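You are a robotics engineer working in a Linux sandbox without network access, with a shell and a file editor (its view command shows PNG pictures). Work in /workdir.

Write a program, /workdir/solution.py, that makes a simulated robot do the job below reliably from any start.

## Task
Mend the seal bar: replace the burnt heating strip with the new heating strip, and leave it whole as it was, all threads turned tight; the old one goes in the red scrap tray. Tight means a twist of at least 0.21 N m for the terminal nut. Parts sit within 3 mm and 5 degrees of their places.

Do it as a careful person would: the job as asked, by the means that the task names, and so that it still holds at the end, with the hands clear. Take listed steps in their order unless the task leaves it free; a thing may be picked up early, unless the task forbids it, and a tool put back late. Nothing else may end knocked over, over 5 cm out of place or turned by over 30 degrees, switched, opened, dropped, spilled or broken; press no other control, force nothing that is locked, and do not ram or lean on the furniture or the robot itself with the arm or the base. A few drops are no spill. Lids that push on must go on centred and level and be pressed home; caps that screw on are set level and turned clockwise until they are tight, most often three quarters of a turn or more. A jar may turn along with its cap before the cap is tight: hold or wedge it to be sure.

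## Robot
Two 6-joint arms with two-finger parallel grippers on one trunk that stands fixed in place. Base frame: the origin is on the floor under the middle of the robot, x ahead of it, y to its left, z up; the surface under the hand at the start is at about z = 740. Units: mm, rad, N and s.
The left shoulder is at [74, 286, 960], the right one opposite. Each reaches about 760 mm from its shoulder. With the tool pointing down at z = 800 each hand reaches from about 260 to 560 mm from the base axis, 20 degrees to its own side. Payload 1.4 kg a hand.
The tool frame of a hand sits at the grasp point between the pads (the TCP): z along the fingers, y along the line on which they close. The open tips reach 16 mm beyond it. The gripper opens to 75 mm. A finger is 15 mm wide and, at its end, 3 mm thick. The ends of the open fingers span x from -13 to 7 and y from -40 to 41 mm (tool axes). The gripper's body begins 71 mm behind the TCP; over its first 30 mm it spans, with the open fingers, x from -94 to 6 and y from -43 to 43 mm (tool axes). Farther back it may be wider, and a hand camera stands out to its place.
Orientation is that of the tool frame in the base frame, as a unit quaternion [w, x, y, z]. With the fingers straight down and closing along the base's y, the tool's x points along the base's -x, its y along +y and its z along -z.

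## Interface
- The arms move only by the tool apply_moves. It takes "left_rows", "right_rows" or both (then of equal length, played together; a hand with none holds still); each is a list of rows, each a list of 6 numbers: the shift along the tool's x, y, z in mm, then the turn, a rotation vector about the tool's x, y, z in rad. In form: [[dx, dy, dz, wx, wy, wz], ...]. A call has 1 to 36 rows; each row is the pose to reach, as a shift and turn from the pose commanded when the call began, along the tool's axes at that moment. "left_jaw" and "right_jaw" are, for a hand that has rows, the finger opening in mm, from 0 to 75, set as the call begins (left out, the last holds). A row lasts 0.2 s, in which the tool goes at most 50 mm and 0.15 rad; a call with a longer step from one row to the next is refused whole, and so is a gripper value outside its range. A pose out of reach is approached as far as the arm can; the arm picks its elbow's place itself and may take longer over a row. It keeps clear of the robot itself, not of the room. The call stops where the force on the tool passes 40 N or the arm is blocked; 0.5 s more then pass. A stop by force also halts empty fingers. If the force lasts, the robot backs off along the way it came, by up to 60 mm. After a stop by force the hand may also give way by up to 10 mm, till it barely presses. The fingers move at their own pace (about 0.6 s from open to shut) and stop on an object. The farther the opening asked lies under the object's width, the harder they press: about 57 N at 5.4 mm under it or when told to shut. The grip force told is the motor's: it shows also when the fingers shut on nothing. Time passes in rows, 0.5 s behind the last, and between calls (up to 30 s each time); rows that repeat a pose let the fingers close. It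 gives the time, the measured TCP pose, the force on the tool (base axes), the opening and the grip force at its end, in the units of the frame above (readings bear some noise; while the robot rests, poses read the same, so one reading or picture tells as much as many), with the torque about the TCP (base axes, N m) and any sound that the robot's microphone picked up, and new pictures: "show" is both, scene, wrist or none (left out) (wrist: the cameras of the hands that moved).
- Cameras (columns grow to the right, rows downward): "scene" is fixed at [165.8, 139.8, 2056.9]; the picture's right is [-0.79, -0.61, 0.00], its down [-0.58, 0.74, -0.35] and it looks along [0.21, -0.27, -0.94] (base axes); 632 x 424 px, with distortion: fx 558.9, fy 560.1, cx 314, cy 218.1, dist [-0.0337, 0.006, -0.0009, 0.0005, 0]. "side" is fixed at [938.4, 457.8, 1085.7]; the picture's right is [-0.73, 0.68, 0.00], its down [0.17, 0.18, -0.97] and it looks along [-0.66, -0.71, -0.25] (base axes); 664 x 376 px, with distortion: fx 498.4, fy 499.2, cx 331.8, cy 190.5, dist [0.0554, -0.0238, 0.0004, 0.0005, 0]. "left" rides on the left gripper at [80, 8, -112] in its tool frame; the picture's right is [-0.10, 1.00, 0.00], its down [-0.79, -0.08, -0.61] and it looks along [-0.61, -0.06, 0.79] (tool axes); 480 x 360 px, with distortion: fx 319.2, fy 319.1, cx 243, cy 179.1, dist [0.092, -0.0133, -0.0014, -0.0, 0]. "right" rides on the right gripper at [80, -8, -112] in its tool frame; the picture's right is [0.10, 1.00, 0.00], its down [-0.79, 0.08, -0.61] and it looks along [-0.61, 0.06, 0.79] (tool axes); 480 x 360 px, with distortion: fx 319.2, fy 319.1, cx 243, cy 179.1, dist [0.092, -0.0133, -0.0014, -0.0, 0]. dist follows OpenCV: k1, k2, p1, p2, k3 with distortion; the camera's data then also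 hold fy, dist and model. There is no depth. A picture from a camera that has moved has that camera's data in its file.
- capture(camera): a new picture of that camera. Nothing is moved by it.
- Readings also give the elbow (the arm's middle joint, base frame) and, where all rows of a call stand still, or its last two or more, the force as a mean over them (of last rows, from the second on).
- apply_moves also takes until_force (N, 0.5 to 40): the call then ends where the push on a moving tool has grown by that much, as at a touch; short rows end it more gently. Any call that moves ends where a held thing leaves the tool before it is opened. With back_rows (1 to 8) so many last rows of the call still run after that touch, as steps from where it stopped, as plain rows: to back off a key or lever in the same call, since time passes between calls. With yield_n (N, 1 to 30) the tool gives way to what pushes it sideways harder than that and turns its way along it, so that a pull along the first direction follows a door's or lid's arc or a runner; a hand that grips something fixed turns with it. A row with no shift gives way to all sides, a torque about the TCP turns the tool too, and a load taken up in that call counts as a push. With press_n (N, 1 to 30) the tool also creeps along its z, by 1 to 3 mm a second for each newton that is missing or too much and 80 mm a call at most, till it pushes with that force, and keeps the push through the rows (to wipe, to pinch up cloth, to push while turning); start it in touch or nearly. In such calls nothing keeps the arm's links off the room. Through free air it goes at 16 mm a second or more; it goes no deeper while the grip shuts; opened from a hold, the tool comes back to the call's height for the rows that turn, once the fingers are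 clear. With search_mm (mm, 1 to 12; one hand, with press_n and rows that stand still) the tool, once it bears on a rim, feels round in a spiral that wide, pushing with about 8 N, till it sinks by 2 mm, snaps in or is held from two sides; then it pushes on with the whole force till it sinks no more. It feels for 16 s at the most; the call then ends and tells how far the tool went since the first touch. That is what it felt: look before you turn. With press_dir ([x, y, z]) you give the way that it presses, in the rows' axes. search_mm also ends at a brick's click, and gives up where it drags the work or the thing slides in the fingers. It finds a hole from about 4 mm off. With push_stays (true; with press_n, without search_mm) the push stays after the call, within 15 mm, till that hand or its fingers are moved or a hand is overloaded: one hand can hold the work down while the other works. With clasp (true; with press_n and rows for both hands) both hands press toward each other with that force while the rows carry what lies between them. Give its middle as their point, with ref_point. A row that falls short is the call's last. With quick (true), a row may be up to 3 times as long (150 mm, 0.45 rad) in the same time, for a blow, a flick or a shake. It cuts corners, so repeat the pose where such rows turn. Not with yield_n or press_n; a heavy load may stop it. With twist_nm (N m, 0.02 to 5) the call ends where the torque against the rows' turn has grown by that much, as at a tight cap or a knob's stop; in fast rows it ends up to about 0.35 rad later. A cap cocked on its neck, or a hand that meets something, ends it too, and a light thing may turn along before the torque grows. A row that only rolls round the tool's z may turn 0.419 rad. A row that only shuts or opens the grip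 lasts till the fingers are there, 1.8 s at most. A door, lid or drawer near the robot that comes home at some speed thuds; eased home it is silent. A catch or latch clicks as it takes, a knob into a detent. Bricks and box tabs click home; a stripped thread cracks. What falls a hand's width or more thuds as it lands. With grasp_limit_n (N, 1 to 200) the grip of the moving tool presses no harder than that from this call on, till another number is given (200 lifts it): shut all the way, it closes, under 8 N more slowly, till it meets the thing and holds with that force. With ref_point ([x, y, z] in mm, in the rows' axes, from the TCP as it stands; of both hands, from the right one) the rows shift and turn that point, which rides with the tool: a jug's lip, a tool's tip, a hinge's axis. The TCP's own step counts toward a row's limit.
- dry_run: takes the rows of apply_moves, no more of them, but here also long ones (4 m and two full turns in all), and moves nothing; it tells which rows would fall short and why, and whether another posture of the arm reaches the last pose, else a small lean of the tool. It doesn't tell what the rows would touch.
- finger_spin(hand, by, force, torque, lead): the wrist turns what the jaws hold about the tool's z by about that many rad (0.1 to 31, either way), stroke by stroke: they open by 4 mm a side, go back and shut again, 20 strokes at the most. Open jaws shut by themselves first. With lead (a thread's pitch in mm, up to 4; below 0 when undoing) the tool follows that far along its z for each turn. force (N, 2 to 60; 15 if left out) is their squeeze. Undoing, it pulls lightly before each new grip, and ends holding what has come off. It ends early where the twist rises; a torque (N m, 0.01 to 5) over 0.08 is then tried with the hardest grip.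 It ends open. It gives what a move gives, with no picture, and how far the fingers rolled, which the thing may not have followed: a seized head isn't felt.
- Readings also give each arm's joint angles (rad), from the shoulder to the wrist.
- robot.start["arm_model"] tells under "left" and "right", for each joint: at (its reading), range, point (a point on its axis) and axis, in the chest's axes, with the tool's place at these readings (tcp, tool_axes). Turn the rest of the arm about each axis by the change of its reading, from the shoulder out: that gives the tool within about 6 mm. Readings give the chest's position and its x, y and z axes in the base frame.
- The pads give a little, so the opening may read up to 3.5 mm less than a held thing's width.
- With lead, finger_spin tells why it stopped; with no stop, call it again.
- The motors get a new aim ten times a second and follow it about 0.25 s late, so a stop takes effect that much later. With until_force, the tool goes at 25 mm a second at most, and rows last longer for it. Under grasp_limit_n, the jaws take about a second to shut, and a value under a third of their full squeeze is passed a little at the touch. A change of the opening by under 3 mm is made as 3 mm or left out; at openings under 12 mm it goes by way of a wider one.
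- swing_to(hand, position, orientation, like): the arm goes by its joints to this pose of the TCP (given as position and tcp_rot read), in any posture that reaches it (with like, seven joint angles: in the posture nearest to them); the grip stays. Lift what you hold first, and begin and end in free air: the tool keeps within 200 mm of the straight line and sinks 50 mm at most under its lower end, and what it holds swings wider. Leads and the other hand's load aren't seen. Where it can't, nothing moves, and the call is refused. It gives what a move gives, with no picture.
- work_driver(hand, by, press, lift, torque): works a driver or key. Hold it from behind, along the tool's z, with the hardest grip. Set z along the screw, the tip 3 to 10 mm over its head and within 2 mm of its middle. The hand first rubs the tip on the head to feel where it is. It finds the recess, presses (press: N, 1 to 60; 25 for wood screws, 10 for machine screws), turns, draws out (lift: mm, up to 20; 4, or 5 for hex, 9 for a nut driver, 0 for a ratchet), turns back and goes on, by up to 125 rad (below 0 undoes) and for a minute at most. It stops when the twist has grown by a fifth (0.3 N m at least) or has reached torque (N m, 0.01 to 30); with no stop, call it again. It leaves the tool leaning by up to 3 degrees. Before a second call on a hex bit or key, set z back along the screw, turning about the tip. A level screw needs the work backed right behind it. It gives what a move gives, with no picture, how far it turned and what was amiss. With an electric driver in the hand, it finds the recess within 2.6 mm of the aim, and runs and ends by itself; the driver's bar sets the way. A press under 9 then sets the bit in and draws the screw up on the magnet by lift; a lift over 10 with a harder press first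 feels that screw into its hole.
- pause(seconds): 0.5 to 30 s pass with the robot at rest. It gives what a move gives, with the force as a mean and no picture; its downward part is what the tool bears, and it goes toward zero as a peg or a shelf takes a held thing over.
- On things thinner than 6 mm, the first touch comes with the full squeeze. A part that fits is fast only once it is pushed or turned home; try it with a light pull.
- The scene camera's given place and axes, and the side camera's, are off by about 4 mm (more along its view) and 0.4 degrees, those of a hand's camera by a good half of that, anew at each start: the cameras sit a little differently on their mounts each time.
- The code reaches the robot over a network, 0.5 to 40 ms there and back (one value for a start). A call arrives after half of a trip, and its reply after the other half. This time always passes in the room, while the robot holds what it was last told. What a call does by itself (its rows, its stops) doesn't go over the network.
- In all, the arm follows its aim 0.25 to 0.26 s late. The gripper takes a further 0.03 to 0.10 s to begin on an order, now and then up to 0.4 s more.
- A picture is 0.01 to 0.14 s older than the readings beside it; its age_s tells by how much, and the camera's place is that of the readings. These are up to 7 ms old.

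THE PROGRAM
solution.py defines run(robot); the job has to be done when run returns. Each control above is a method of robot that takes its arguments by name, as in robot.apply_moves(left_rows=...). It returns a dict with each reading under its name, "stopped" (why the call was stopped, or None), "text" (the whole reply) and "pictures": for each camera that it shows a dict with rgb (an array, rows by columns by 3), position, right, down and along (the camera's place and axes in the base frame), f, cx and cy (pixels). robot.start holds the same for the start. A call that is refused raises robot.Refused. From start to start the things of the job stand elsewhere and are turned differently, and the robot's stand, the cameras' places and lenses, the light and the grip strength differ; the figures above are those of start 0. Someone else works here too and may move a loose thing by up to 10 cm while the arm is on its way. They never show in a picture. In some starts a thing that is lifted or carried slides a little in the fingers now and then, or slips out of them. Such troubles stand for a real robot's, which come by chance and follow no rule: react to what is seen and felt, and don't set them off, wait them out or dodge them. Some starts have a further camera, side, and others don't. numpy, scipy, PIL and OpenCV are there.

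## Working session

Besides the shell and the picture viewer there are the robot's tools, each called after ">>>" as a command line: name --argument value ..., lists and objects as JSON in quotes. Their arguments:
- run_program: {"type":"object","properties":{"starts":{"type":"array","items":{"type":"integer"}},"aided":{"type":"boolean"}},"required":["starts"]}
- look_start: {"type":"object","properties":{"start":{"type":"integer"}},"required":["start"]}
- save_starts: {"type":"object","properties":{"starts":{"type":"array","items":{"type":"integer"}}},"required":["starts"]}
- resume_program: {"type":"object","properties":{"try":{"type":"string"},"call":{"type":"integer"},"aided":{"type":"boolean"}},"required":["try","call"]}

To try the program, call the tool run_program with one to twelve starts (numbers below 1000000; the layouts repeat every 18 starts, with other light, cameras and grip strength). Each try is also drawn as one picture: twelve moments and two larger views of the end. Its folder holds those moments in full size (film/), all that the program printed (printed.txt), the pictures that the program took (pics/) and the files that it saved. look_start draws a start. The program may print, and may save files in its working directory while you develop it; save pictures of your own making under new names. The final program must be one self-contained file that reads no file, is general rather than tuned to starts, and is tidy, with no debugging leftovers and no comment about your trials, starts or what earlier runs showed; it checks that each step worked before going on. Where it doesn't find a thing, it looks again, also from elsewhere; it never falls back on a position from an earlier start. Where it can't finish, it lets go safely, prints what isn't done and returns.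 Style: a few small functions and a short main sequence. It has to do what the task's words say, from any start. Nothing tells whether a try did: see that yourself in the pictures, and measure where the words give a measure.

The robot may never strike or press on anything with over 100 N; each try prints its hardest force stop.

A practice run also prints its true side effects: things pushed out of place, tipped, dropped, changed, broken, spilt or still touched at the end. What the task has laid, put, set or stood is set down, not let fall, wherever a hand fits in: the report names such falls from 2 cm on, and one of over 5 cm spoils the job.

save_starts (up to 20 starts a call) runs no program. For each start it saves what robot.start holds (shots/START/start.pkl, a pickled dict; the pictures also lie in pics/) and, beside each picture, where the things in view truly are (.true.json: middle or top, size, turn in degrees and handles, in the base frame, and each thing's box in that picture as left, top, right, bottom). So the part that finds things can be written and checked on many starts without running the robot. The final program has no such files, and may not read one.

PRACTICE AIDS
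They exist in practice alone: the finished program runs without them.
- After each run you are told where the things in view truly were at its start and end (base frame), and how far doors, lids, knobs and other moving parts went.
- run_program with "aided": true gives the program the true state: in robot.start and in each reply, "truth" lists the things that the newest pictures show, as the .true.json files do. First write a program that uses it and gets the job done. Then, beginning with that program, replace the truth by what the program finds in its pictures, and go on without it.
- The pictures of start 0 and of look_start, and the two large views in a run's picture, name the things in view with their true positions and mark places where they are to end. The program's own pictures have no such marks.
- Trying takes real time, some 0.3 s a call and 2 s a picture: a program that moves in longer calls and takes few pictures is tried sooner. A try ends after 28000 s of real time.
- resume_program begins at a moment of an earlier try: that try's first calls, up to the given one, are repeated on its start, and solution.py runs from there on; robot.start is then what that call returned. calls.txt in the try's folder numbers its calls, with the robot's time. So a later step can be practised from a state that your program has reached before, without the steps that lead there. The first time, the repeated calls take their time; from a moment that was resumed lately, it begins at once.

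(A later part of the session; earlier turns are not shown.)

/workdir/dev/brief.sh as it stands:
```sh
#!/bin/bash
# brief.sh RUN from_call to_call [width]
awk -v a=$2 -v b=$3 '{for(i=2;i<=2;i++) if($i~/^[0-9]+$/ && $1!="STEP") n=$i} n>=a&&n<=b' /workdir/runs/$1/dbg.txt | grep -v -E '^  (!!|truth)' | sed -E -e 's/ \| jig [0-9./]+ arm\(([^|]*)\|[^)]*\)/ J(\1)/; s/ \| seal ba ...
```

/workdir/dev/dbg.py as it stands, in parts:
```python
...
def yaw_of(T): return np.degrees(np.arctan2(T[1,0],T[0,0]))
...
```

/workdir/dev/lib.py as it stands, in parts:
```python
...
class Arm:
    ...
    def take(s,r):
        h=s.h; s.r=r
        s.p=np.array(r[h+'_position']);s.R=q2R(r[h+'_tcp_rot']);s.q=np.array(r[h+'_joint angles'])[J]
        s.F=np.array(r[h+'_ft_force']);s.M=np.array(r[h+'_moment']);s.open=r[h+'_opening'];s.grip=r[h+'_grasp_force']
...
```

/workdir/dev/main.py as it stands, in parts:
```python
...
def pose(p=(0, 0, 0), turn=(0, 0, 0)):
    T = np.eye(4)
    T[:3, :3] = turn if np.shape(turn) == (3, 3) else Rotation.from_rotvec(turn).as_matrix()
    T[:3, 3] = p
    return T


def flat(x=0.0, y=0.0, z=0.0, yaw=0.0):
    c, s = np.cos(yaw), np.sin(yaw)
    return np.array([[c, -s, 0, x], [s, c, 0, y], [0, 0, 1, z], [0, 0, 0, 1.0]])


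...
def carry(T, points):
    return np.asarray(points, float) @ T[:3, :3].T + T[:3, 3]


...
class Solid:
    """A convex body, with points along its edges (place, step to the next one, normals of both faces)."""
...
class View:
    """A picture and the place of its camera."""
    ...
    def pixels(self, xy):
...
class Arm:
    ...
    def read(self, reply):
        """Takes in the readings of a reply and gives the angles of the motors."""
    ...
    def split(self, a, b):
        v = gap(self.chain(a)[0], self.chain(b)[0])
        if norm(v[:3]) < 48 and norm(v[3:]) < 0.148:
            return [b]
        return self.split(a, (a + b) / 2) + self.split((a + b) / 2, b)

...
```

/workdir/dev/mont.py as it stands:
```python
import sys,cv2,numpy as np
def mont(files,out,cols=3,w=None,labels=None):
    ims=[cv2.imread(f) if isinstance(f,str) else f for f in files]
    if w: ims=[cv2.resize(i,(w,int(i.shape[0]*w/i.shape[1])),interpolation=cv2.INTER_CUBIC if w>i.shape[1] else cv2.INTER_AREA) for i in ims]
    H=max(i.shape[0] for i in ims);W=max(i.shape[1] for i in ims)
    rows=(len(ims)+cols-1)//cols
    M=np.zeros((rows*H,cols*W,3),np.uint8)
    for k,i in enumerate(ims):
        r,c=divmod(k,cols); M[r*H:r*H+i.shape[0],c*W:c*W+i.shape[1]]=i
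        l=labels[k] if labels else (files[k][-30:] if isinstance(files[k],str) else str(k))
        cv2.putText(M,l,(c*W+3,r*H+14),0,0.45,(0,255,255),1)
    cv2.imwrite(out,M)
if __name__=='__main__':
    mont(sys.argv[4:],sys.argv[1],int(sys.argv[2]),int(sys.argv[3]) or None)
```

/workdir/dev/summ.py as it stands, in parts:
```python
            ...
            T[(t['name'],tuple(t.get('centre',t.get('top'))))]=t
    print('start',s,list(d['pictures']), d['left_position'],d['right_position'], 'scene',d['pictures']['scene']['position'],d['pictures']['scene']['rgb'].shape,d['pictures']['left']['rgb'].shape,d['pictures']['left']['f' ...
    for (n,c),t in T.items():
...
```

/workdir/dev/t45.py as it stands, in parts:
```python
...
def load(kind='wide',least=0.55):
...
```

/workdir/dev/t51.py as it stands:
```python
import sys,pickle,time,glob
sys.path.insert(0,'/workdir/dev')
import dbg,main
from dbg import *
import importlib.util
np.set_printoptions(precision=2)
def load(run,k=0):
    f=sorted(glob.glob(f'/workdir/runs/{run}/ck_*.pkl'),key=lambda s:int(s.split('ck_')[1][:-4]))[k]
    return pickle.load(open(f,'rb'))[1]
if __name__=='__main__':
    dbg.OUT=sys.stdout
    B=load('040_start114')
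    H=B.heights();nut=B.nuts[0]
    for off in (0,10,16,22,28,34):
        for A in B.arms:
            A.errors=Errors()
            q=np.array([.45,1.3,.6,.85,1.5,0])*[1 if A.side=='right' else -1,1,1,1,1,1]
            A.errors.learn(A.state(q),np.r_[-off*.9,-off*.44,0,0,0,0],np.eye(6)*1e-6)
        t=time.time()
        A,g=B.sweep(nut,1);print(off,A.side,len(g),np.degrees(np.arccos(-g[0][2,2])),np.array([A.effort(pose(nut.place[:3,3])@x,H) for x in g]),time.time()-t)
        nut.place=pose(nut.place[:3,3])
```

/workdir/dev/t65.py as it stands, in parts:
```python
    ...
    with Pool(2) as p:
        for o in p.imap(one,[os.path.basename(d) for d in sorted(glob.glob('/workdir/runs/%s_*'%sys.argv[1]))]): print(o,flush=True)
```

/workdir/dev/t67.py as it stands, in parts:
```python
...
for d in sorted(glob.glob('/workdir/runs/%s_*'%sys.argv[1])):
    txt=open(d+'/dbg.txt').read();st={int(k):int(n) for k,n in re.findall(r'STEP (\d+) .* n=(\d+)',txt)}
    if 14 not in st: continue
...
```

```bash
cd /workdir; for s in 510 506; do echo == $s; awk '/^STEP/{k=$2} /MISHAP/{print k,$0}' runs/053_start$s/dbg.txt | sed 's/; the commanded pose is now the measured one//' | cut -c1-200; done; awk '/^STEP 3/{p=1} p' runs/053_start510/dbg.txt | grep -v truth | head -30 | cut -c1-200; ls runs/053_start510 runs/053_start506 | head -60 | tr '\n' ' '
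```

```text
== 510
3   MISHAP 187 the end clamp has not got to its place put<transfer<park<persist
3   MISHAP 193 the end clamp has not got to its place put<free_hands<persist
3   MISHAP 199 the end clamp has not got to its place put<free_hands<persist
3   MISHAP 205 the end clamp has not got to its place put<free_hands<persist
3   MISHAP 211 the end clamp has not got to its place put<free_hands<persist
3   MISHAP 217 the end clamp has not got to its place put<free_hands<persist
3   MISHAP 223 the end clamp has not got to its place put<free_hands<persist
3   MISHAP 229 the end clamp has not got to its place put<free_hands<persist
3   MISHAP 229 giving up after 8 attempts persist
== 506
3   MISHAP 148 stopped in row 9 (right hand): the arm was blocked (forearm on something outside) move<goto<approach
7   MISHAP 222 the new strip is not seen at its place pin<look<approach
9   MISHAP 286 the end clamp is not seen at its place pin<look<approach
STEP 3 take off a clamp n=173 t=0
  plan 0.9s cost 1.5 right lean 45 grip [ 9.9 -0.  14.9] to [ 420. -460.  740.] 158
  look 176  | jig 0.51/0.73/0.69 arm(-0.5 1.2 0.9|0.0 -0.0 0.1) | seal bar 0.57 -0.2 -0.3 0.0 -0.0° | end clamp 0.65 0.3 0.3 0.0 -0.0°
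  look 178  | jig 0.61/0.67/0.62 arm(0.8 -1.8 -0.2|-0.2 -0.2 -0.2) | seal bar 0.34 | end clamp 0.66 0.2 0.2 -0.0 -0.0°
    move 179 r (0.0 -0.1 -1.2|-0.2 0.3 -0.0) F [-1.9 -1.2  2.4] M 0.05 jaw 41.0
    move 180 r  F [0.7 0.4 0.7] M 0.00 jaw 25.4
    move 181 r (0.2 1.5 0.4|0.2 0.0 0.1) F [-0.6 -0.6 -2.2] M -0.04 jaw 24.5
  look 182  | jig 0.65/0.68/0.70 arm(0.3 -1.1 -0.6|-0.0 0.0 -0.1) | seal bar 0.72 0.1 -0.0 0.0 -0.0° | load 0.13/0.72(-3.2 0.0 -6.1|0.2 6.3 -0.2) at [155.6  -0.3  96.3]
  look 185  | load 0.07/0.20(0.0 0.0 0.0|0.0 0.0 -0.0)
    move 187 r (18.4 -9.2 22.7|-2.3 -5.1 -0.1) F [-3.   1.9  7.3] M -0.03 jaw 24.5
  MISHAP 187 the end clamp has not got to its place put<transfer<park<persist
  look 191  | load 0.10/0.23(0.0 0.0 0.0|0.0 0.0 -0.0)
    move 193 r (17.4 -9.7 23.7|-2.1 -4.5 -0.4) F [-3.6  1.9  6.8] M 0.00 jaw 24.5
  MISHAP 193 the end clamp has not got to its place put<free_hands<persist
  look 197  | load 0.23/0.23(0.0 0.0 0.0|0.0 0.0 -0.0)
    move 199 r (16.8 -9.6 23.7|-2.3 -4.5 -0.1) F [-3.3  2.1  7.5] M 0.01 jaw 24.5
  MISHAP 199 the end clamp has not got to its place put<free_hands<persist
  look 203  | load 0.20/0.22(0.0 0.0 0.0|0.0 0.0 -0.0)
    move 205 r (18.8 -7.1 23.4|-2.2 -4.5 0.5) F [-1.9  0.2  6.4] M -0.04 jaw 24.5
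  MISHAP 205 the end clamp has not got to its place put<free_hands<persist
  look 209  | load 0.22/0.20(0.0 0.0 0.0|0.0 0.0 -0.0)
    move 211 r (16.1 -10.1 24.8|-2.8 -4.1 0.4) F [-3.   0.6  7.2] M 0.02 jaw 24.5
  MISHAP 211 the end clamp has not got to its place put<free_hands<persist
  look 215  | load 0.21/0.18(0.0 0.0 0.0|0.0 0.0 -0.0)
    move 217 r (17.0 -8.3 25.3|-2.3 -4.1 0.7) F [-3.   0.5  7.1] M 0.00 jaw 24.5
  MISHAP 217 the end clamp has not got to its place put<free_hands<persist
  look 221  | load 0.06/0.28(0.0 0.0 0.0|0.0 0.0 -0.0)
    move 223 r (20.1 -9.5 22.9|-2.5 -5.1 -0.0) F [-2.6  0.3  7.9] M 0.02 jaw 24.5
  MISHAP 223 the end clamp has not got to its place put<free_hands<persist
  look 227  | load 0.25/0.27(0.0 0.0 0.0|0.0 0.0 -0.0)
runs/053_start506: calls.txt ck_146.pkl ck_165.pkl ck_182.pkl ck_199.pkl ck_219.pkl ck_254.pkl ck_282.pkl ck_322.pkl ck_343.pkl ck_366.pkl ck_416.pkl ck_438.pkl ck_496.pkl ck_80.pkl ck_9.pkl dbg.txt film film.png fits.pkl log.pkl ov_012.jpg ov_014.jpg ov_016.jpg ov_018.jpg ov_020.jpg ov_058.jpg ov_063.jpg ov_065.jpg ov_067.jpg ov_072.jpg ov_075.jpg ov_080.jpg ov_085.jpg ov_087.jpg ov_089.jpg ov_091.jpg ov_129.jpg ov_132.jpg ov_134.jpg ov_138.jpg ov_141.jpg ov_146.jpg ov_151.jpg ov_153.jpg ov_157.jpg ov_160.jpg ov_165.jpg ov_168.jpg ov_170.jpg ov_174.jpg ov_177.jpg ov_182.jpg ov_185.jpg ov_187.jpg ov_191.jpg ov_194.jpg ov_199.jpg ov_202.jpg 
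```

```bash
cd /workdir; ls runs/053_start510/ov_1[789]*; python dev/mont.py view/a510.png 3 560 runs/053_start510/ov_178.jpg runs/053_start510/ov_182.jpg runs/053_start510/ov_185.jpg runs/053_start510/pics/181_right.png runs/053_start510/pics/184_right.png runs/053_start510/pics/190_right.png || ls runs/053_start510/pics | tail -30; dev/brief.sh 053_start506 139 166 220
```

```text
runs/053_start510/ov_173.jpg
runs/053_start510/ov_176.jpg
runs/053_start510/ov_178.jpg
runs/053_start510/ov_182.jpg
runs/053_start510/ov_185.jpg
runs/053_start510/ov_191.jpg
runs/053_start510/ov_197.jpg
199_right.json
199_right.png
203_right.json
203_right.png
206_right.json
206_right.png
211_right.json
211_right.png
215_right.json
215_right.png
217_right.json
217_right.png
221_right.json
221_right.png
224_right.json
224_right.png
231_right.json
231_right.png
237_right.json
237_right.png
243_right.json
243_right.png
250_right.json
250_right.png
256_right.json
256_right.png
262_right.json
262_right.png
269_right.json
269_right.png
 look 141 | load 0.58/0.65(-0.3 0.1 -0.2|0.0 -0.2 -0)
 move 143 r (0.4 -0.5 6.4|-0.1 0.0 0.1) F [-0.7 -0.3 4.3] M -0.01 jaw 26.8
 look 146 | terminal 0.72 -2.2 -0.5 0.0 0.3°
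STEP 3 take off a clamp n=146 t=0
 plan 1.6s cost 1.1 right lean 22 grip [ 6.4 -0. 16.1] to [ 330. -430. 740.] 135
 MISHAP 148 stopped in row 9 (right hand): the arm was blocked (forearm on something outside) move<goto<approach
 move 149 r F [ 1.3 -0.9 -0.2] M -0.06 jaw 44.9
 plan 0.8s cost 1.1 right lean 22 grip [ 6.4 -0. 16.1] to [ 330. -430. 740.] 135
 look 151 J(-1.1 2.0 -0.2)| end clamp 0.48 0.3 0.2 0.0 -0.0°
 look 153 J(-0.1 0.6 0.1)| end clamp 0.59 0.3 0.3 0.0 0.0°
 move 154 r (-0.9 -1.0 0.1|-0.0 0.3 -0.2) F [ 0.9 -0.3 0.3] M 0.01 jaw 41.9
 move 155 r F [0.1 0.7 3.4] M 0.05 jaw 25.3
 move 156 r (-0.2 -0.7 0.5|0.1 -0.1 0.1) F [-0.2 -0.6 -2.2] M 0.01 jaw 25.3
 look 157 J(0.2 -0.5 -0.3)| load 0.83(-0.2 -0.1 0.3|-0.0 0.2 -0.1) at [155.9 -1. 90. ]
 look 160 | load 0.86(-0.1 -0.1 0.4|0.0 0.3 -0.1)
 move 162 r (-1.8 0.8 5.7|0.1 0.3 0.1) F [-2.3 1.6 9.3] M -0.02 jaw 25.3
 look 165 | end clamp 0.59 -1.5 1.2 0.0 0.7°
STEP 4 take off a clamp n=165 t=0
 plan 1.1s cost 0.8 right lean 0 grip [ 0.8 0. 16.7] to [ 330. -550. 740.] -45[ WARN:0@0.017] global loadsave.cpp:275 findDecoder imread_('runs/053_start510/pics/181_right.png'): can't open/read file: check file path/integrity
[ WARN:0@0.017] global loadsave.cpp:275 findDecoder imread_('runs/053_start510/pics/184_right.png'): can't open/read file: check file path/integrity
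[ WARN:0@0.017] global loadsave.cpp:275 findDecoder imread_('runs/053_start510/pics/190_right.png'): can't open/read file: check file path/integrity
Traceback (most recent call last):
  File "/workdir/dev/mont.py", line 14, in <module>
    mont(sys.argv[4:],sys.argv[1],int(sys.argv[2]),int(sys.argv[3]) or None)
    ~~~~^^^^^^^^^^^^^^^^^^^^^^^^^^^^^^^^^^^^^^^^^^^^^^^^^^^^^^^^^^^^^^^^^^^^
  File "/workdir/dev/mont.py", line 4, in mont
    if w: ims=[cv2.resize(i,(w,int(i.shape[0]*w/i.shape[1])),interpolation=cv2.INTER_CUBIC if w>i.shape[1] else cv2.INTER_AREA) for i in ims]
                                   ^^^^^^^
AttributeError: 'NoneType' object has no attribute 'shape'
```

View /workdir/view/a510.png

```text
The path /workdir/view/a510.png does not exist. Please provide a valid path.
```

View /workdir/runs/053_start506/film.png

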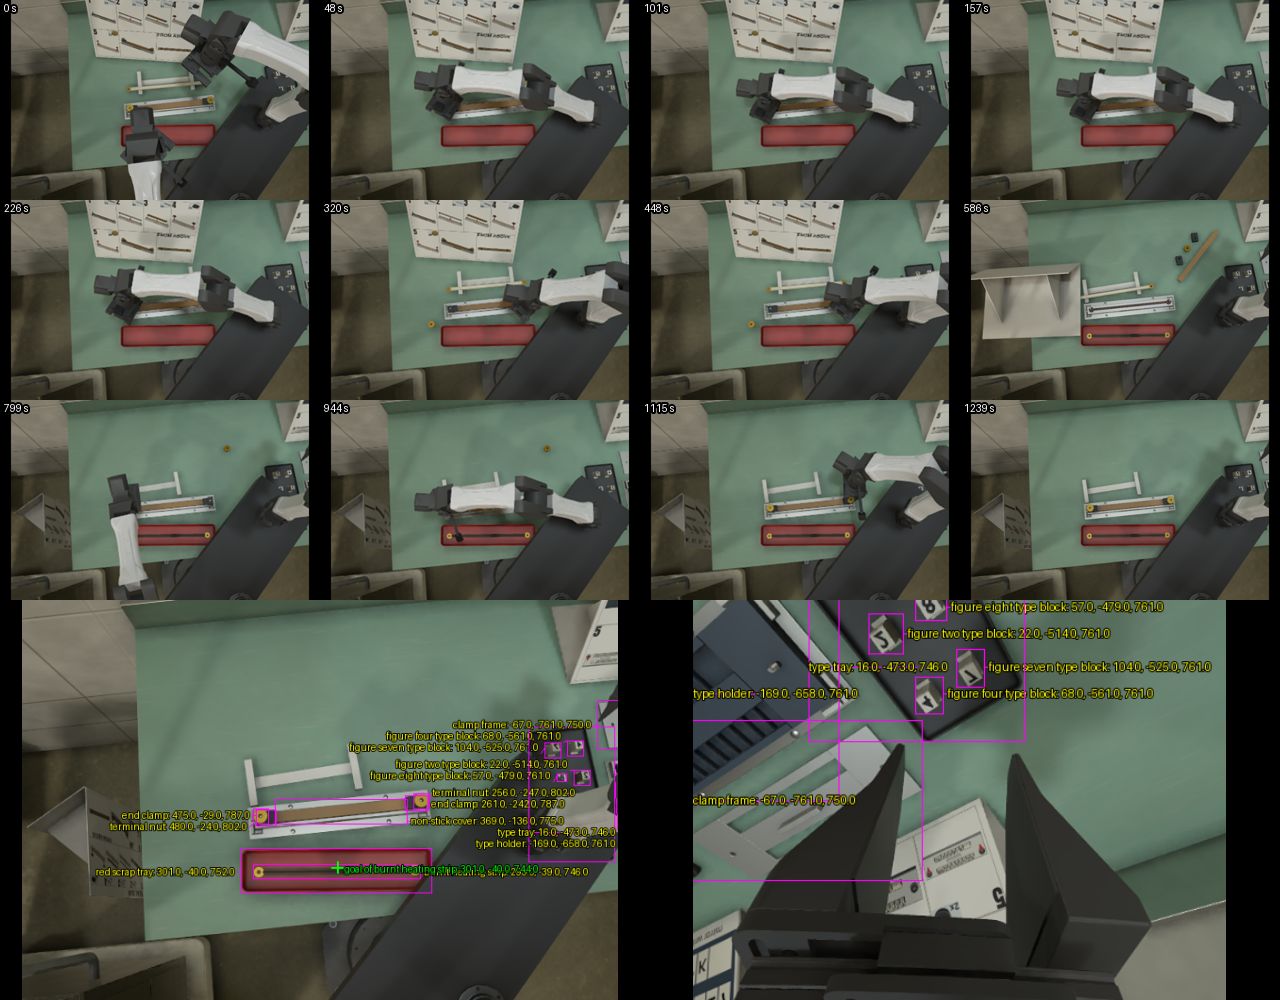

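```bash
cd /workdir; ls shots | tr '\n' ' '; python - <<'X'
import json,glob,numpy as np
seen={}
for f in glob.glob('shots/*/**/*.true.json',recursive=True):
    s=int(f.split('/')[1])
    d=json.load(open(f)); d=d if isinstance(d,list) else d.get('things',d)
    for t in d:
        if 'centre' in t and t['foot_top_z'][1]>815: seen[(s%18,t['name'],tuple(np.round(np.array(t['centre'])/10)))]=t
for k,t in sorted(seen.items()): print(k[:2],t['centre'],t['size'],t['yaw'],t.get('tilt'),t['foot_top_z'])
X
dev/brief.sh 053_start506 128 141 200; python dev/mont.py view/a510.png 3 560 runs/053_start510/ov_178.jpg runs/053_start510/ov_182.jpg runs/053_start510/ov_185.jpg
```

```text
0 1 10 11 12 13 14 15 16 17 2 3 4 5 6 7 8 9 (0, 'leaflet') [582.0, -495.0, 873.0] [420.0, 193.0, 265.0] -142.0 0 [740.0, 1005.0]
(1, 'leaflet') [641.0, -307.0, 873.0] [420.0, 193.0, 265.0] -131.0 0 [740.0, 1005.0]
(2, 'leaflet') [638.0, -306.0, 873.0] [420.0, 193.0, 265.0] -145.0 0 [740.0, 1005.0]
(3, 'leaflet') [584.0, -421.0, 873.0] [420.0, 193.0, 265.0] -137.0 0 [740.0, 1005.0]
(4, 'leaflet') [606.0, -345.0, 873.0] [420.0, 193.0, 265.0] -132.0 0 [740.0, 1005.0]
(5, 'leaflet') [659.0, 156.0, 873.0] [420.0, 193.0, 265.0] -89.0 0 [740.0, 1005.0]
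(7, 'leaflet') [622.0, -306.0, 873.0] [420.0, 193.0, 265.0] -130.0 0 [740.0, 1005.0]
(8, 'leaflet') [662.0, -247.0, 873.0] [420.0, 193.0, 265.0] -134.0 0 [740.0, 1005.0]
(9, 'leaflet') [673.0, -358.0, 873.0] [420.0, 193.0, 265.0] -136.0 0 [740.0, 1005.0]
(10, 'leaflet') [721.0, -132.0, 873.0] [420.0, 193.0, 265.0] -95.0 0 [740.0, 1005.0]
(11, 'leaflet') [626.0, -280.0, 873.0] [420.0, 193.0, 265.0] -133.0 0 [740.0, 1005.0]
(13, 'leaflet') [601.0, -418.0, 873.0] [420.0, 193.0, 265.0] -125.0 0 [740.0, 1005.0]
(14, 'leaflet') [640.0, -315.0, 873.0] [420.0, 193.0, 265.0] -131.0 0 [740.0, 1005.0]
(16, 'leaflet') [519.0, -480.0, 873.0] [420.0, 193.0, 265.0] -136.0 0 [740.0, 1005.0]
(17, 'leaflet') [639.0, -287.0, 873.0] [420.0, 193.0, 265.0] -133.0 0 [740.0, 1005.0]
 look 129 J(0.1 0.4 -0.1)| terminal 0.81 -0.1 -0.5 -0.4 0.0°
 plan 0.3s cost 0.8 right lean 0 grip [-1.2 0. 17.2] to [ 330. -490. 740.] -45
 look 132 J(0.7 -0.5 -0.3)| terminal 0.82 0.3 0.0 -0.3 0.0°
 look 134 J(-0.2 0.4 -0.1)| terminal 0.79 0.3 0.4 -1.0 -0.0°
 move 135 r (0.0 -0.2 -0.8|-0.1 0.1 -0.2) F [-0.4 0.8 0.6] M -0.04 jaw 43.9
 move 136 r F [-1.2 0.3 1.6] M 0.00 jaw 26.8
 move 137 r (0.3 -0.2 -1.5|0.0 -0.1 -0) F [ 0. 0. -2.2] M 0.01 jaw 26.8
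 look 138 J(0.2 -0.3 -0.1)| load 0.56/0.66(-0.7 0.3 0.0|0.2 -0.0 -0) at [-156.4 -0.2 88.5]
 look 141 | load 0.58/0.65(-0.3 0.1 -0.2|0.0 -0.2 -0)
```

View /workdir/view/a510.png

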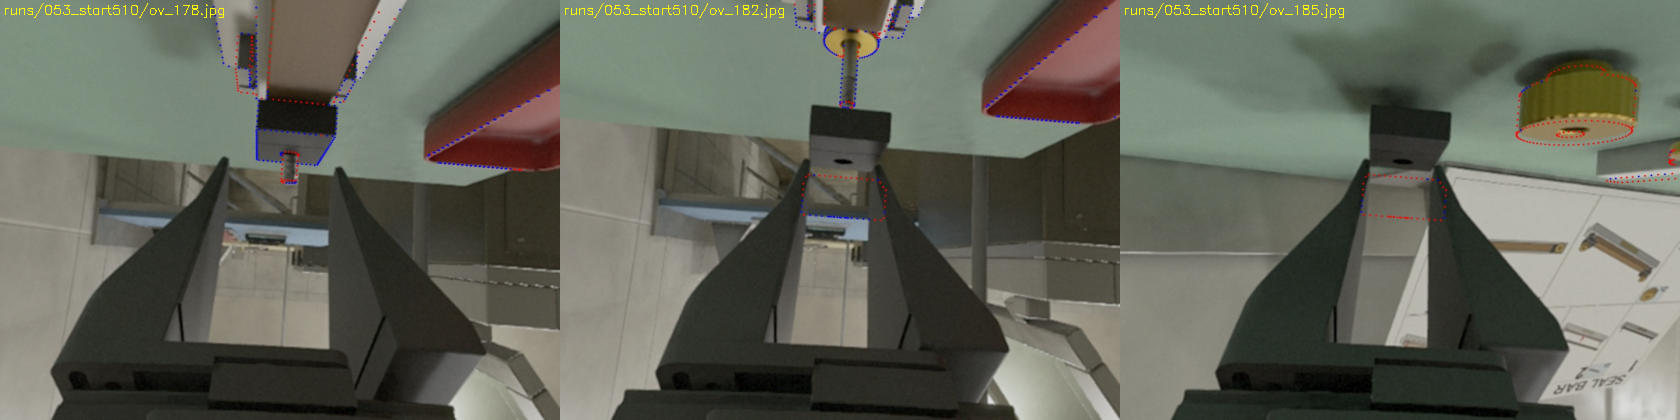

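```bash
cd /workdir/dev; cat > leaf.py <<'X'
from t51 import *
import json
LEAF={}
def note(s,t):
    if t['name']=='leaflet' and 'centre' in t: LEAF.setdefault(s%18,{}).setdefault(tuple(np.round(np.array(t['centre'][:2])/60)),flat(*t['centre'][:2],740,np.radians(t['yaw'])))
try: LEAF=pickle.load(open('/workdir/dev/leaf.pkl','rb'))
except Exception:
    for f in glob.glob('/workdir/shots/*/**/*.true.json',recursive=True):
        d=json.load(open(f)); d=d if isinstance(d,list) else d.get('things',d)
        for t in d: note(int(f.split('/')[3]),t)
    for f in glob.glob('/workdir/runs/05[23]*/log.pkl'):
        s=int(f.split('start')[1].split('/')[0])
        if s==506: continue
        for l in pickle.load(open(f,'rb')):
            for t in l['r'].get('truth',[]): note(s,t)
    pickle.dump(LEAF,open('/workdir/dev/leaf.pkl','wb'))
TOPY=20
BOARD=[Solid([(x,y,z) for x in (-210,210) for y,z in ((-96,0),(TOPY,265),(TOPY+3,263),(-92,0))],(220,220,220),6)]
PTS=np.array([(x,-96+(96+TOPY)*f,265*f) for x in np.linspace(-210,210,85) for f in np.linspace(0,1,58)])
if __name__=='__main__':
    for k,v in sorted(LEAF.items()): print(k,[(T[:2,3].tolist(),round(yaw_of(T))) for T in v.values()])
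    ims=[]
    for s in (2,4,16,5):
        st=pickle.load(open(f'/workdir/shots/{s}/start.pkl','rb'))
        for cam in ('scene','side'):
            if cam in st['pictures']:
                v=View(st['pictures'][cam]);im=st['pictures'][cam]['rgb'][...,::-1].copy()
                for T in LEAF[s].values():
                    c=carry(inv(v.place)@T,BOARD[0].edges[:,0]);c=c[c[:,2]>50]
                    for p in v.pixels(c[:,:2]/c[:,2:]): cv2.circle(im,tuple(np.int32(p).tolist()),1,(0,0,255),-1)
                ims.append(cv2.resize(im,(520,340)))
    ims=(ims+ims)[:6];cv2.imwrite('/workdir/view/leaf.png',np.vstack([np.hstack(ims[:3]),np.hstack(ims[3:])]))
X
python leaf.py
```

```text
0 [([582.0, -495.0], -142)]
1 [([641.0, -307.0], -131), ([145.0, -831.0], -135), ([752.0, -143.0], -137)]
2 [([638.0, -306.0], -145)]
3 [([584.0, -421.0], -137)]
4 [([606.0, -345.0], -132)]
5 [([659.0, 156.0], -89)]
6 [([215.0, -901.0], -135), ([760.0, -387.0], -135)]
7 [([622.0, -306.0], -130)]
8 [([662.0, -247.0], -134), ([145.0, -831.0], -135), ([658.0, 117.0], -131), ([693.0, 151.0], -132)]
9 [([673.0, -358.0], -136)]
10 [([721.0, -132.0], -95)]
11 [([626.0, -280.0], -133), ([145.0, -831.0], -135), ([639.0, -303.0], -130)]
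12 [([841.0, -28.0], -92), ([866.0, -36.0], -88), ([872.0, -37.0], -87), ([848.0, 161.0], -100)]
13 [([601.0, -418.0], -125)]
14 [([640.0, -315.0], -131), ([145.0, -831.0], -135)]
15 [([731.0, -411.0], -134), ([180.0, -937.0], -135)]
16 [([519.0, -480.0], -136)]
17 [([639.0, -287.0], -133)]
```

View /workdir/view/leaf.png

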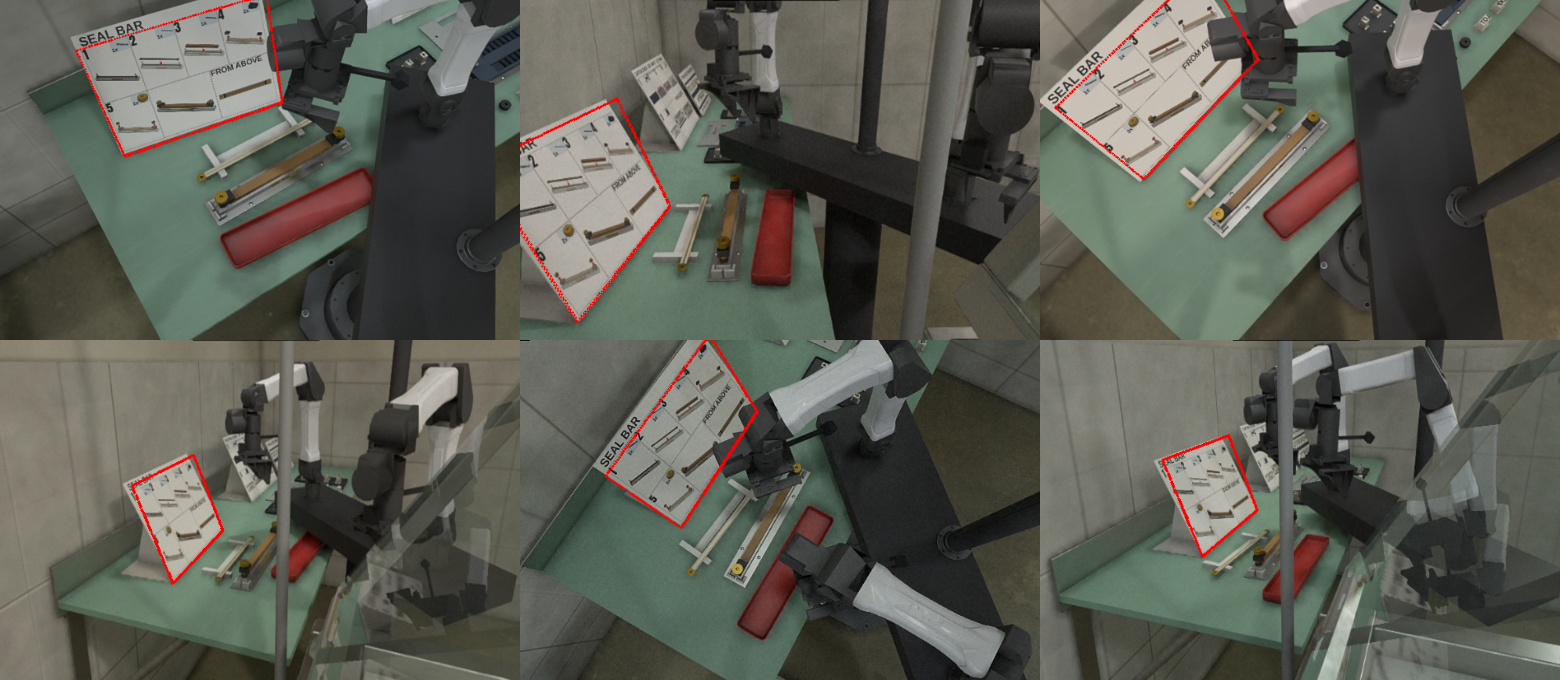

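```bash
cd /workdir/dev; sed -i 's/^TOPY=20/TOPY=45/' leaf.py; cat >> leaf.py <<'X'
BOXES=np.array([[(-94,-45,-101),(6,45,-56)],[(-60,-48,-270),(45,48,-100)],[(-50,-30,-56),(5,30,-25)],[(-15,-22,-25),(5,22,15)],[(65,-20,-130),(100,20,-95)]],float)
def clearance(T,L,extra=()):
    if norm((T-L)[:2,3])>620: return 200.
    best=200.
    for F,bs in [(T,BOXES),*extra]:
        p=carry(inv(F)@L,PTS)
        for lo,hi in bs:
            d=np.maximum(lo-p,p-hi);best=min(best,(norm(np.maximum(d,0),axis=1)+np.minimum(d.max(1),0)).min())
    return best
X
cat > t80.py <<'X'
from leaf import *
import re,os
from multiprocessing import Pool
def one(d):
    if not os.path.exists(d+'/log.pkl'): return ''
    log=pickle.load(open(d+'/log.pkl','rb'));s=int(d.split('start')[1])
    st={int(k):int(n) for k,n in re.findall(r'STEP (\d+) .* n=(\d+)',open(d+'/dbg.txt').read())}
    Ls=[(l['n'],t) for l in log for t in l['r'].get('truth',[]) if t['name']=='leaflet' and t['centre'][1]>-700 and 'n' in l]
    if not Ls: return d[14:]+' no leaflet'
    t=Ls[0][1];L=flat(*t['centre'][:2],740,np.radians(t['yaw']));cur={};res={}
    moves=[(n,b['centre'][:2],b['yaw']) for (_,a),(n,b) in zip(Ls,Ls[1:]) if norm(np.subtract(a['centre'],b['centre']))>1.5]
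    for l in log:
        for side in ('left','right'):
            rows=l.get('kw',{}).get(side+'_rows')
            if rows:
                k=max(k for k in st if st[k]<l['n'])
                c=min(clearance(cur[side]@pose(r[:3],r[3:]),L) for r in (rows if max(norm(r[:3]) for r in rows)>40 else rows[-1:]))
                res[k]=min(res.get(k,200),c)
            r=l['r']
            if side+'_position' in r: cur[side]=pose(r[side+'_position'],Rotation.from_quat(np.roll(r[side+'_tcp_rot'],-1)).as_matrix())
    return '%s L%2d %s %s %s'%(d[14:],s%18,t['centre'][:2],' '.join('%3d'%res.get(k,999) for k in range(15)),moves)
if __name__=='__main__':
    with Pool(2) as p:
        for o in p.imap(one,sorted(sum((glob.glob('/workdir/runs/%s_*'%a) for a in sys.argv[1:]),[]))): print(o[:250],flush=True)
X
timeout 570 python t80.py 052 053
```

```text
052_start415 L 1 [641.0, -307.0] 200 188  11 -17  66  57  74 102  59  26 129 190 190  12 166 [(142, [753.0, -138.0], -136.0)]
052_start419 L 5 [659.0, 156.0] 200  80 100  99  65  61  76 108  59 100  69 999 999 999 999 []
052_start420 L 6 [760.0, -387.0] 200  73  88  40  59  85 100 131  86  43 200  23 200 135 188 []
052_start422 L 8 [662.0, -247.0] 200  57  50  -7  64  32  47  79  34  -7  86  63 173  49 134 [(152, [664.0, -250.0], -133.0), (263, [665.0, -253.0], -132.0)]
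052_start424 L10 [721.0, -131.0] 200 117 136  64  81 119 132 139 109  65 200 119 159 173 196 []
052_start425 L11 [626.0, -280.0] 200 167  65  38  22  22 139  90 116  45  -9 170 169  72 133 [(214, [639.0, -303.0], -130.0), (266, [641.0, -303.0], -130.0)]
052_start426 L12 [841.0, -28.0] 200 200 179 181 198 125 138 141 128 184 200 200 200 177 200 [(184, [866.0, -36.0], -88.0)]
052_start428 L14 [640.0, -315.0] 200 188  90  79  58  79  96 120  76  81  61 195 194  92 180 []
052_start429 L15 [731.0, -411.0] 200 138  95 119  81 100  89  78  69 131  84 136 164  97 193 []
052_start437 L 5 [659.0, 156.0] 200 110  65  81  59  61  75 106  59  82  58 113 148  66 155 []
053_start419 L 5 [659.0, 156.0] 200  83 101 140  63  62  77 109  62 141  65  84 149 163 154 []
053_start504 L 0 [582.0, -495.0] 200  92  57  44  54  50  68  95  56  44  54  40 137  56 138 []
053_start505 L 1 [641.0, -307.0] 200 186  15 -16  81  52  69 111  60  59 137 188 188  18 169 [(147, [752.0, -143.0], -137.0)]
053_start506 L 2 [638.0, -306.0] 184 139  17 -22   2  -5  43  87  44 -22 -22 168 139 -22 129 [(148, [701.0, -181.0], -155.0), (150, [693.0, 108.0], -143.0), (152, [699.0, 113.0], -139.0)]
053_start507 L 3 [584.0, -421.0] 200 155  36  28  32  30  67 100  57  64  -3 172 134  36 147 [(295, [585.0, -427.0], -136.0)]
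053_start509 L 5 [659.0, 156.0] 200 117 138  66  85  58  73 104  60  66 176 120 149 165 150 []
053_start510 L 6 [760.0, -387.0] 200 134 129  23 999 999 999 999 999 999 999 999 999 999 999 []
053_start512 L 8 [662.0, -247.0] 200  -9   8 -22 -13 -11  50  -8  63  -9 -22  -7 161  12 139 [(75, [664.0, -250.0], -133.0), (147, [658.0, 117.0], -131.0), (156, [693.0, 151.0], -132.0), (158, [722.0, 180.0], -131.0), (172, [723.0, 181.0], -131.0), (
053_start514 L10 [721.0, -132.0] 200 116 139  64  82 116 134 138 107  67 200 121 158 178 196 []
053_start516 L12 [841.0, -29.0] 200 180 198 145 165 107 123 153 106 148 189 182 194 200 200 [(192, [872.0, -37.0], -87.0), (272, [848.0, 161.0], -100.0)]
053_start519 L15 [731.0, -411.0] 200 134  94 115  56  77  84  78  57 129  57 135 164  97 193 []
053_start527 L 5 [659.0, 156.0] 200 112  93  83  40  61  79 110  66  85  48 112 149  97 155 []
```

```bash
cd /workdir/dev; cat > t81.py <<'X'
import re,os,glob,pickle,sys,numpy as np
for d in sorted(sum((glob.glob('/workdir/runs/%s_*'%a) for a in sys.argv[1:]),[])):
    log=pickle.load(open(d+'/log.pkl','rb'));seen={};out=[]
    st={int(k):int(n) for k,n in re.findall(r'STEP (\d+) .* n=(\d+)',open(d+'/dbg.txt').read())}
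    for l in log:
        for t in l['r'].get('truth',[]):
            n=t['name']
            if 'centre' not in t or n in ('end clamp','terminal nut','non-stick cover') or 'heating' in n: continue
            c=np.array(t['centre'])
            if n=='leaflet': n+=str(int(c[1]<-700))
            if n.startswith('slash') or 'block' in n and n in seen and np.linalg.norm(c-seen[n])>45: continue
            if n in seen and np.linalg.norm(c-seen[n])>(1.5 if 'leaf' in n else 6):
                out.append('%s s%d/%d %.0fmm'%(n[-10:],max([k for k in st if st[k]<l['n']]+[0]),l['n'],np.linalg.norm(c-seen[n])));seen[n]=c
            seen.setdefault(n,c)
    print(d[14:],'L%d'%(int(d.split('start')[1])%18),', '.join(out)[:220])
X
python t81.py 052 053; grep -h -A1 "^STEP 5" ../runs/053_*/dbg.txt | grep plan | cut -c12-
```

```text
052_start415 L1 leaflet0 s3/142 203mm
052_start419 L5 
052_start420 L6 
052_start422 L8 leaflet0 s3/152 4mm, leaflet0 s9/263 3mm
052_start424 L10 
052_start425 L11 leaflet0 s6/214 26mm, leaflet0 s8/266 2mm
052_start426 L12 leaflet0 s5/184 26mm
052_start428 L14 
052_start429 L15 
052_start437 L5 
053_start419 L5 
053_start504 L0 
053_start505 L1 leaflet0 s3/147 198mm
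053_start506 L2 strip rest s3/148 18mm, leaflet0 s3/148 140mm, strip rest s3/150 53mm, leaflet0 s3/150 310mm, leaflet0 s3/152 8mm
053_start507 L3 leaflet0 s10/295 6mm
053_start509 L5 
053_start510 L6 
053_start512 L8 leaflet0 s1/75 4mm, leaflet0 s3/147 375mm, strip rest s3/147 45mm, leaflet0 s3/156 50mm, leaflet0 s3/158 43mm, leaflet0 s3/172 2mm, leaflet0 s3/174 8mm, leaflet0 s9/346 2mm
053_start514 L10 
053_start516 L12 leaflet0 s5/192 32mm, leaflet0 s8/272 199mm
053_start519 L15 
053_start527 L5 
 cost 6.0 right lean 30 grip [-125.6    0.    17.7] to [485.1 112.8 754. ] 88
 cost 9.6 right lean 0 grip [-121.2    0.    18.7] to [ 559.2 -274.5  754. ] 48
 cost 5.9 right lean 22 grip [-124.4    0.    18.1] to [ 493.1 -205.5  754. ] 50
 cost 9.1 right lean 0 grip [-121.2    0.    18.7] to [ 270. -490.  740.] -90
 cost 9.8 right lean 0 grip [-121.2    0.    18.7] to [ 458.1 -318.3  754. ] 41
 cost 6.0 right lean 30 grip [-125.6    0.    17.7] to [486.3 108.3 754. ] 89
 cost 5.7 right lean 30 grip [-125.6    0.    17.7] to [ 502.  -201.9  754. ] 45
 cost 6.0 left lean 22 grip [-124.4    0.    18.1] to [539.5  59.1 754. ] -91
 cost 9.6 right lean 30 grip [-125.6    0.    17.7] to [ 690. -310.  740.] -45
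 cost 6.2 right lean 22 grip [-124.4    0.    18.1] to [ 450. -520.  740.] 45
 cost 6.0 right lean 30 grip [-125.6    0.    17.7] to [483.4  97.9 754. ] 89
```

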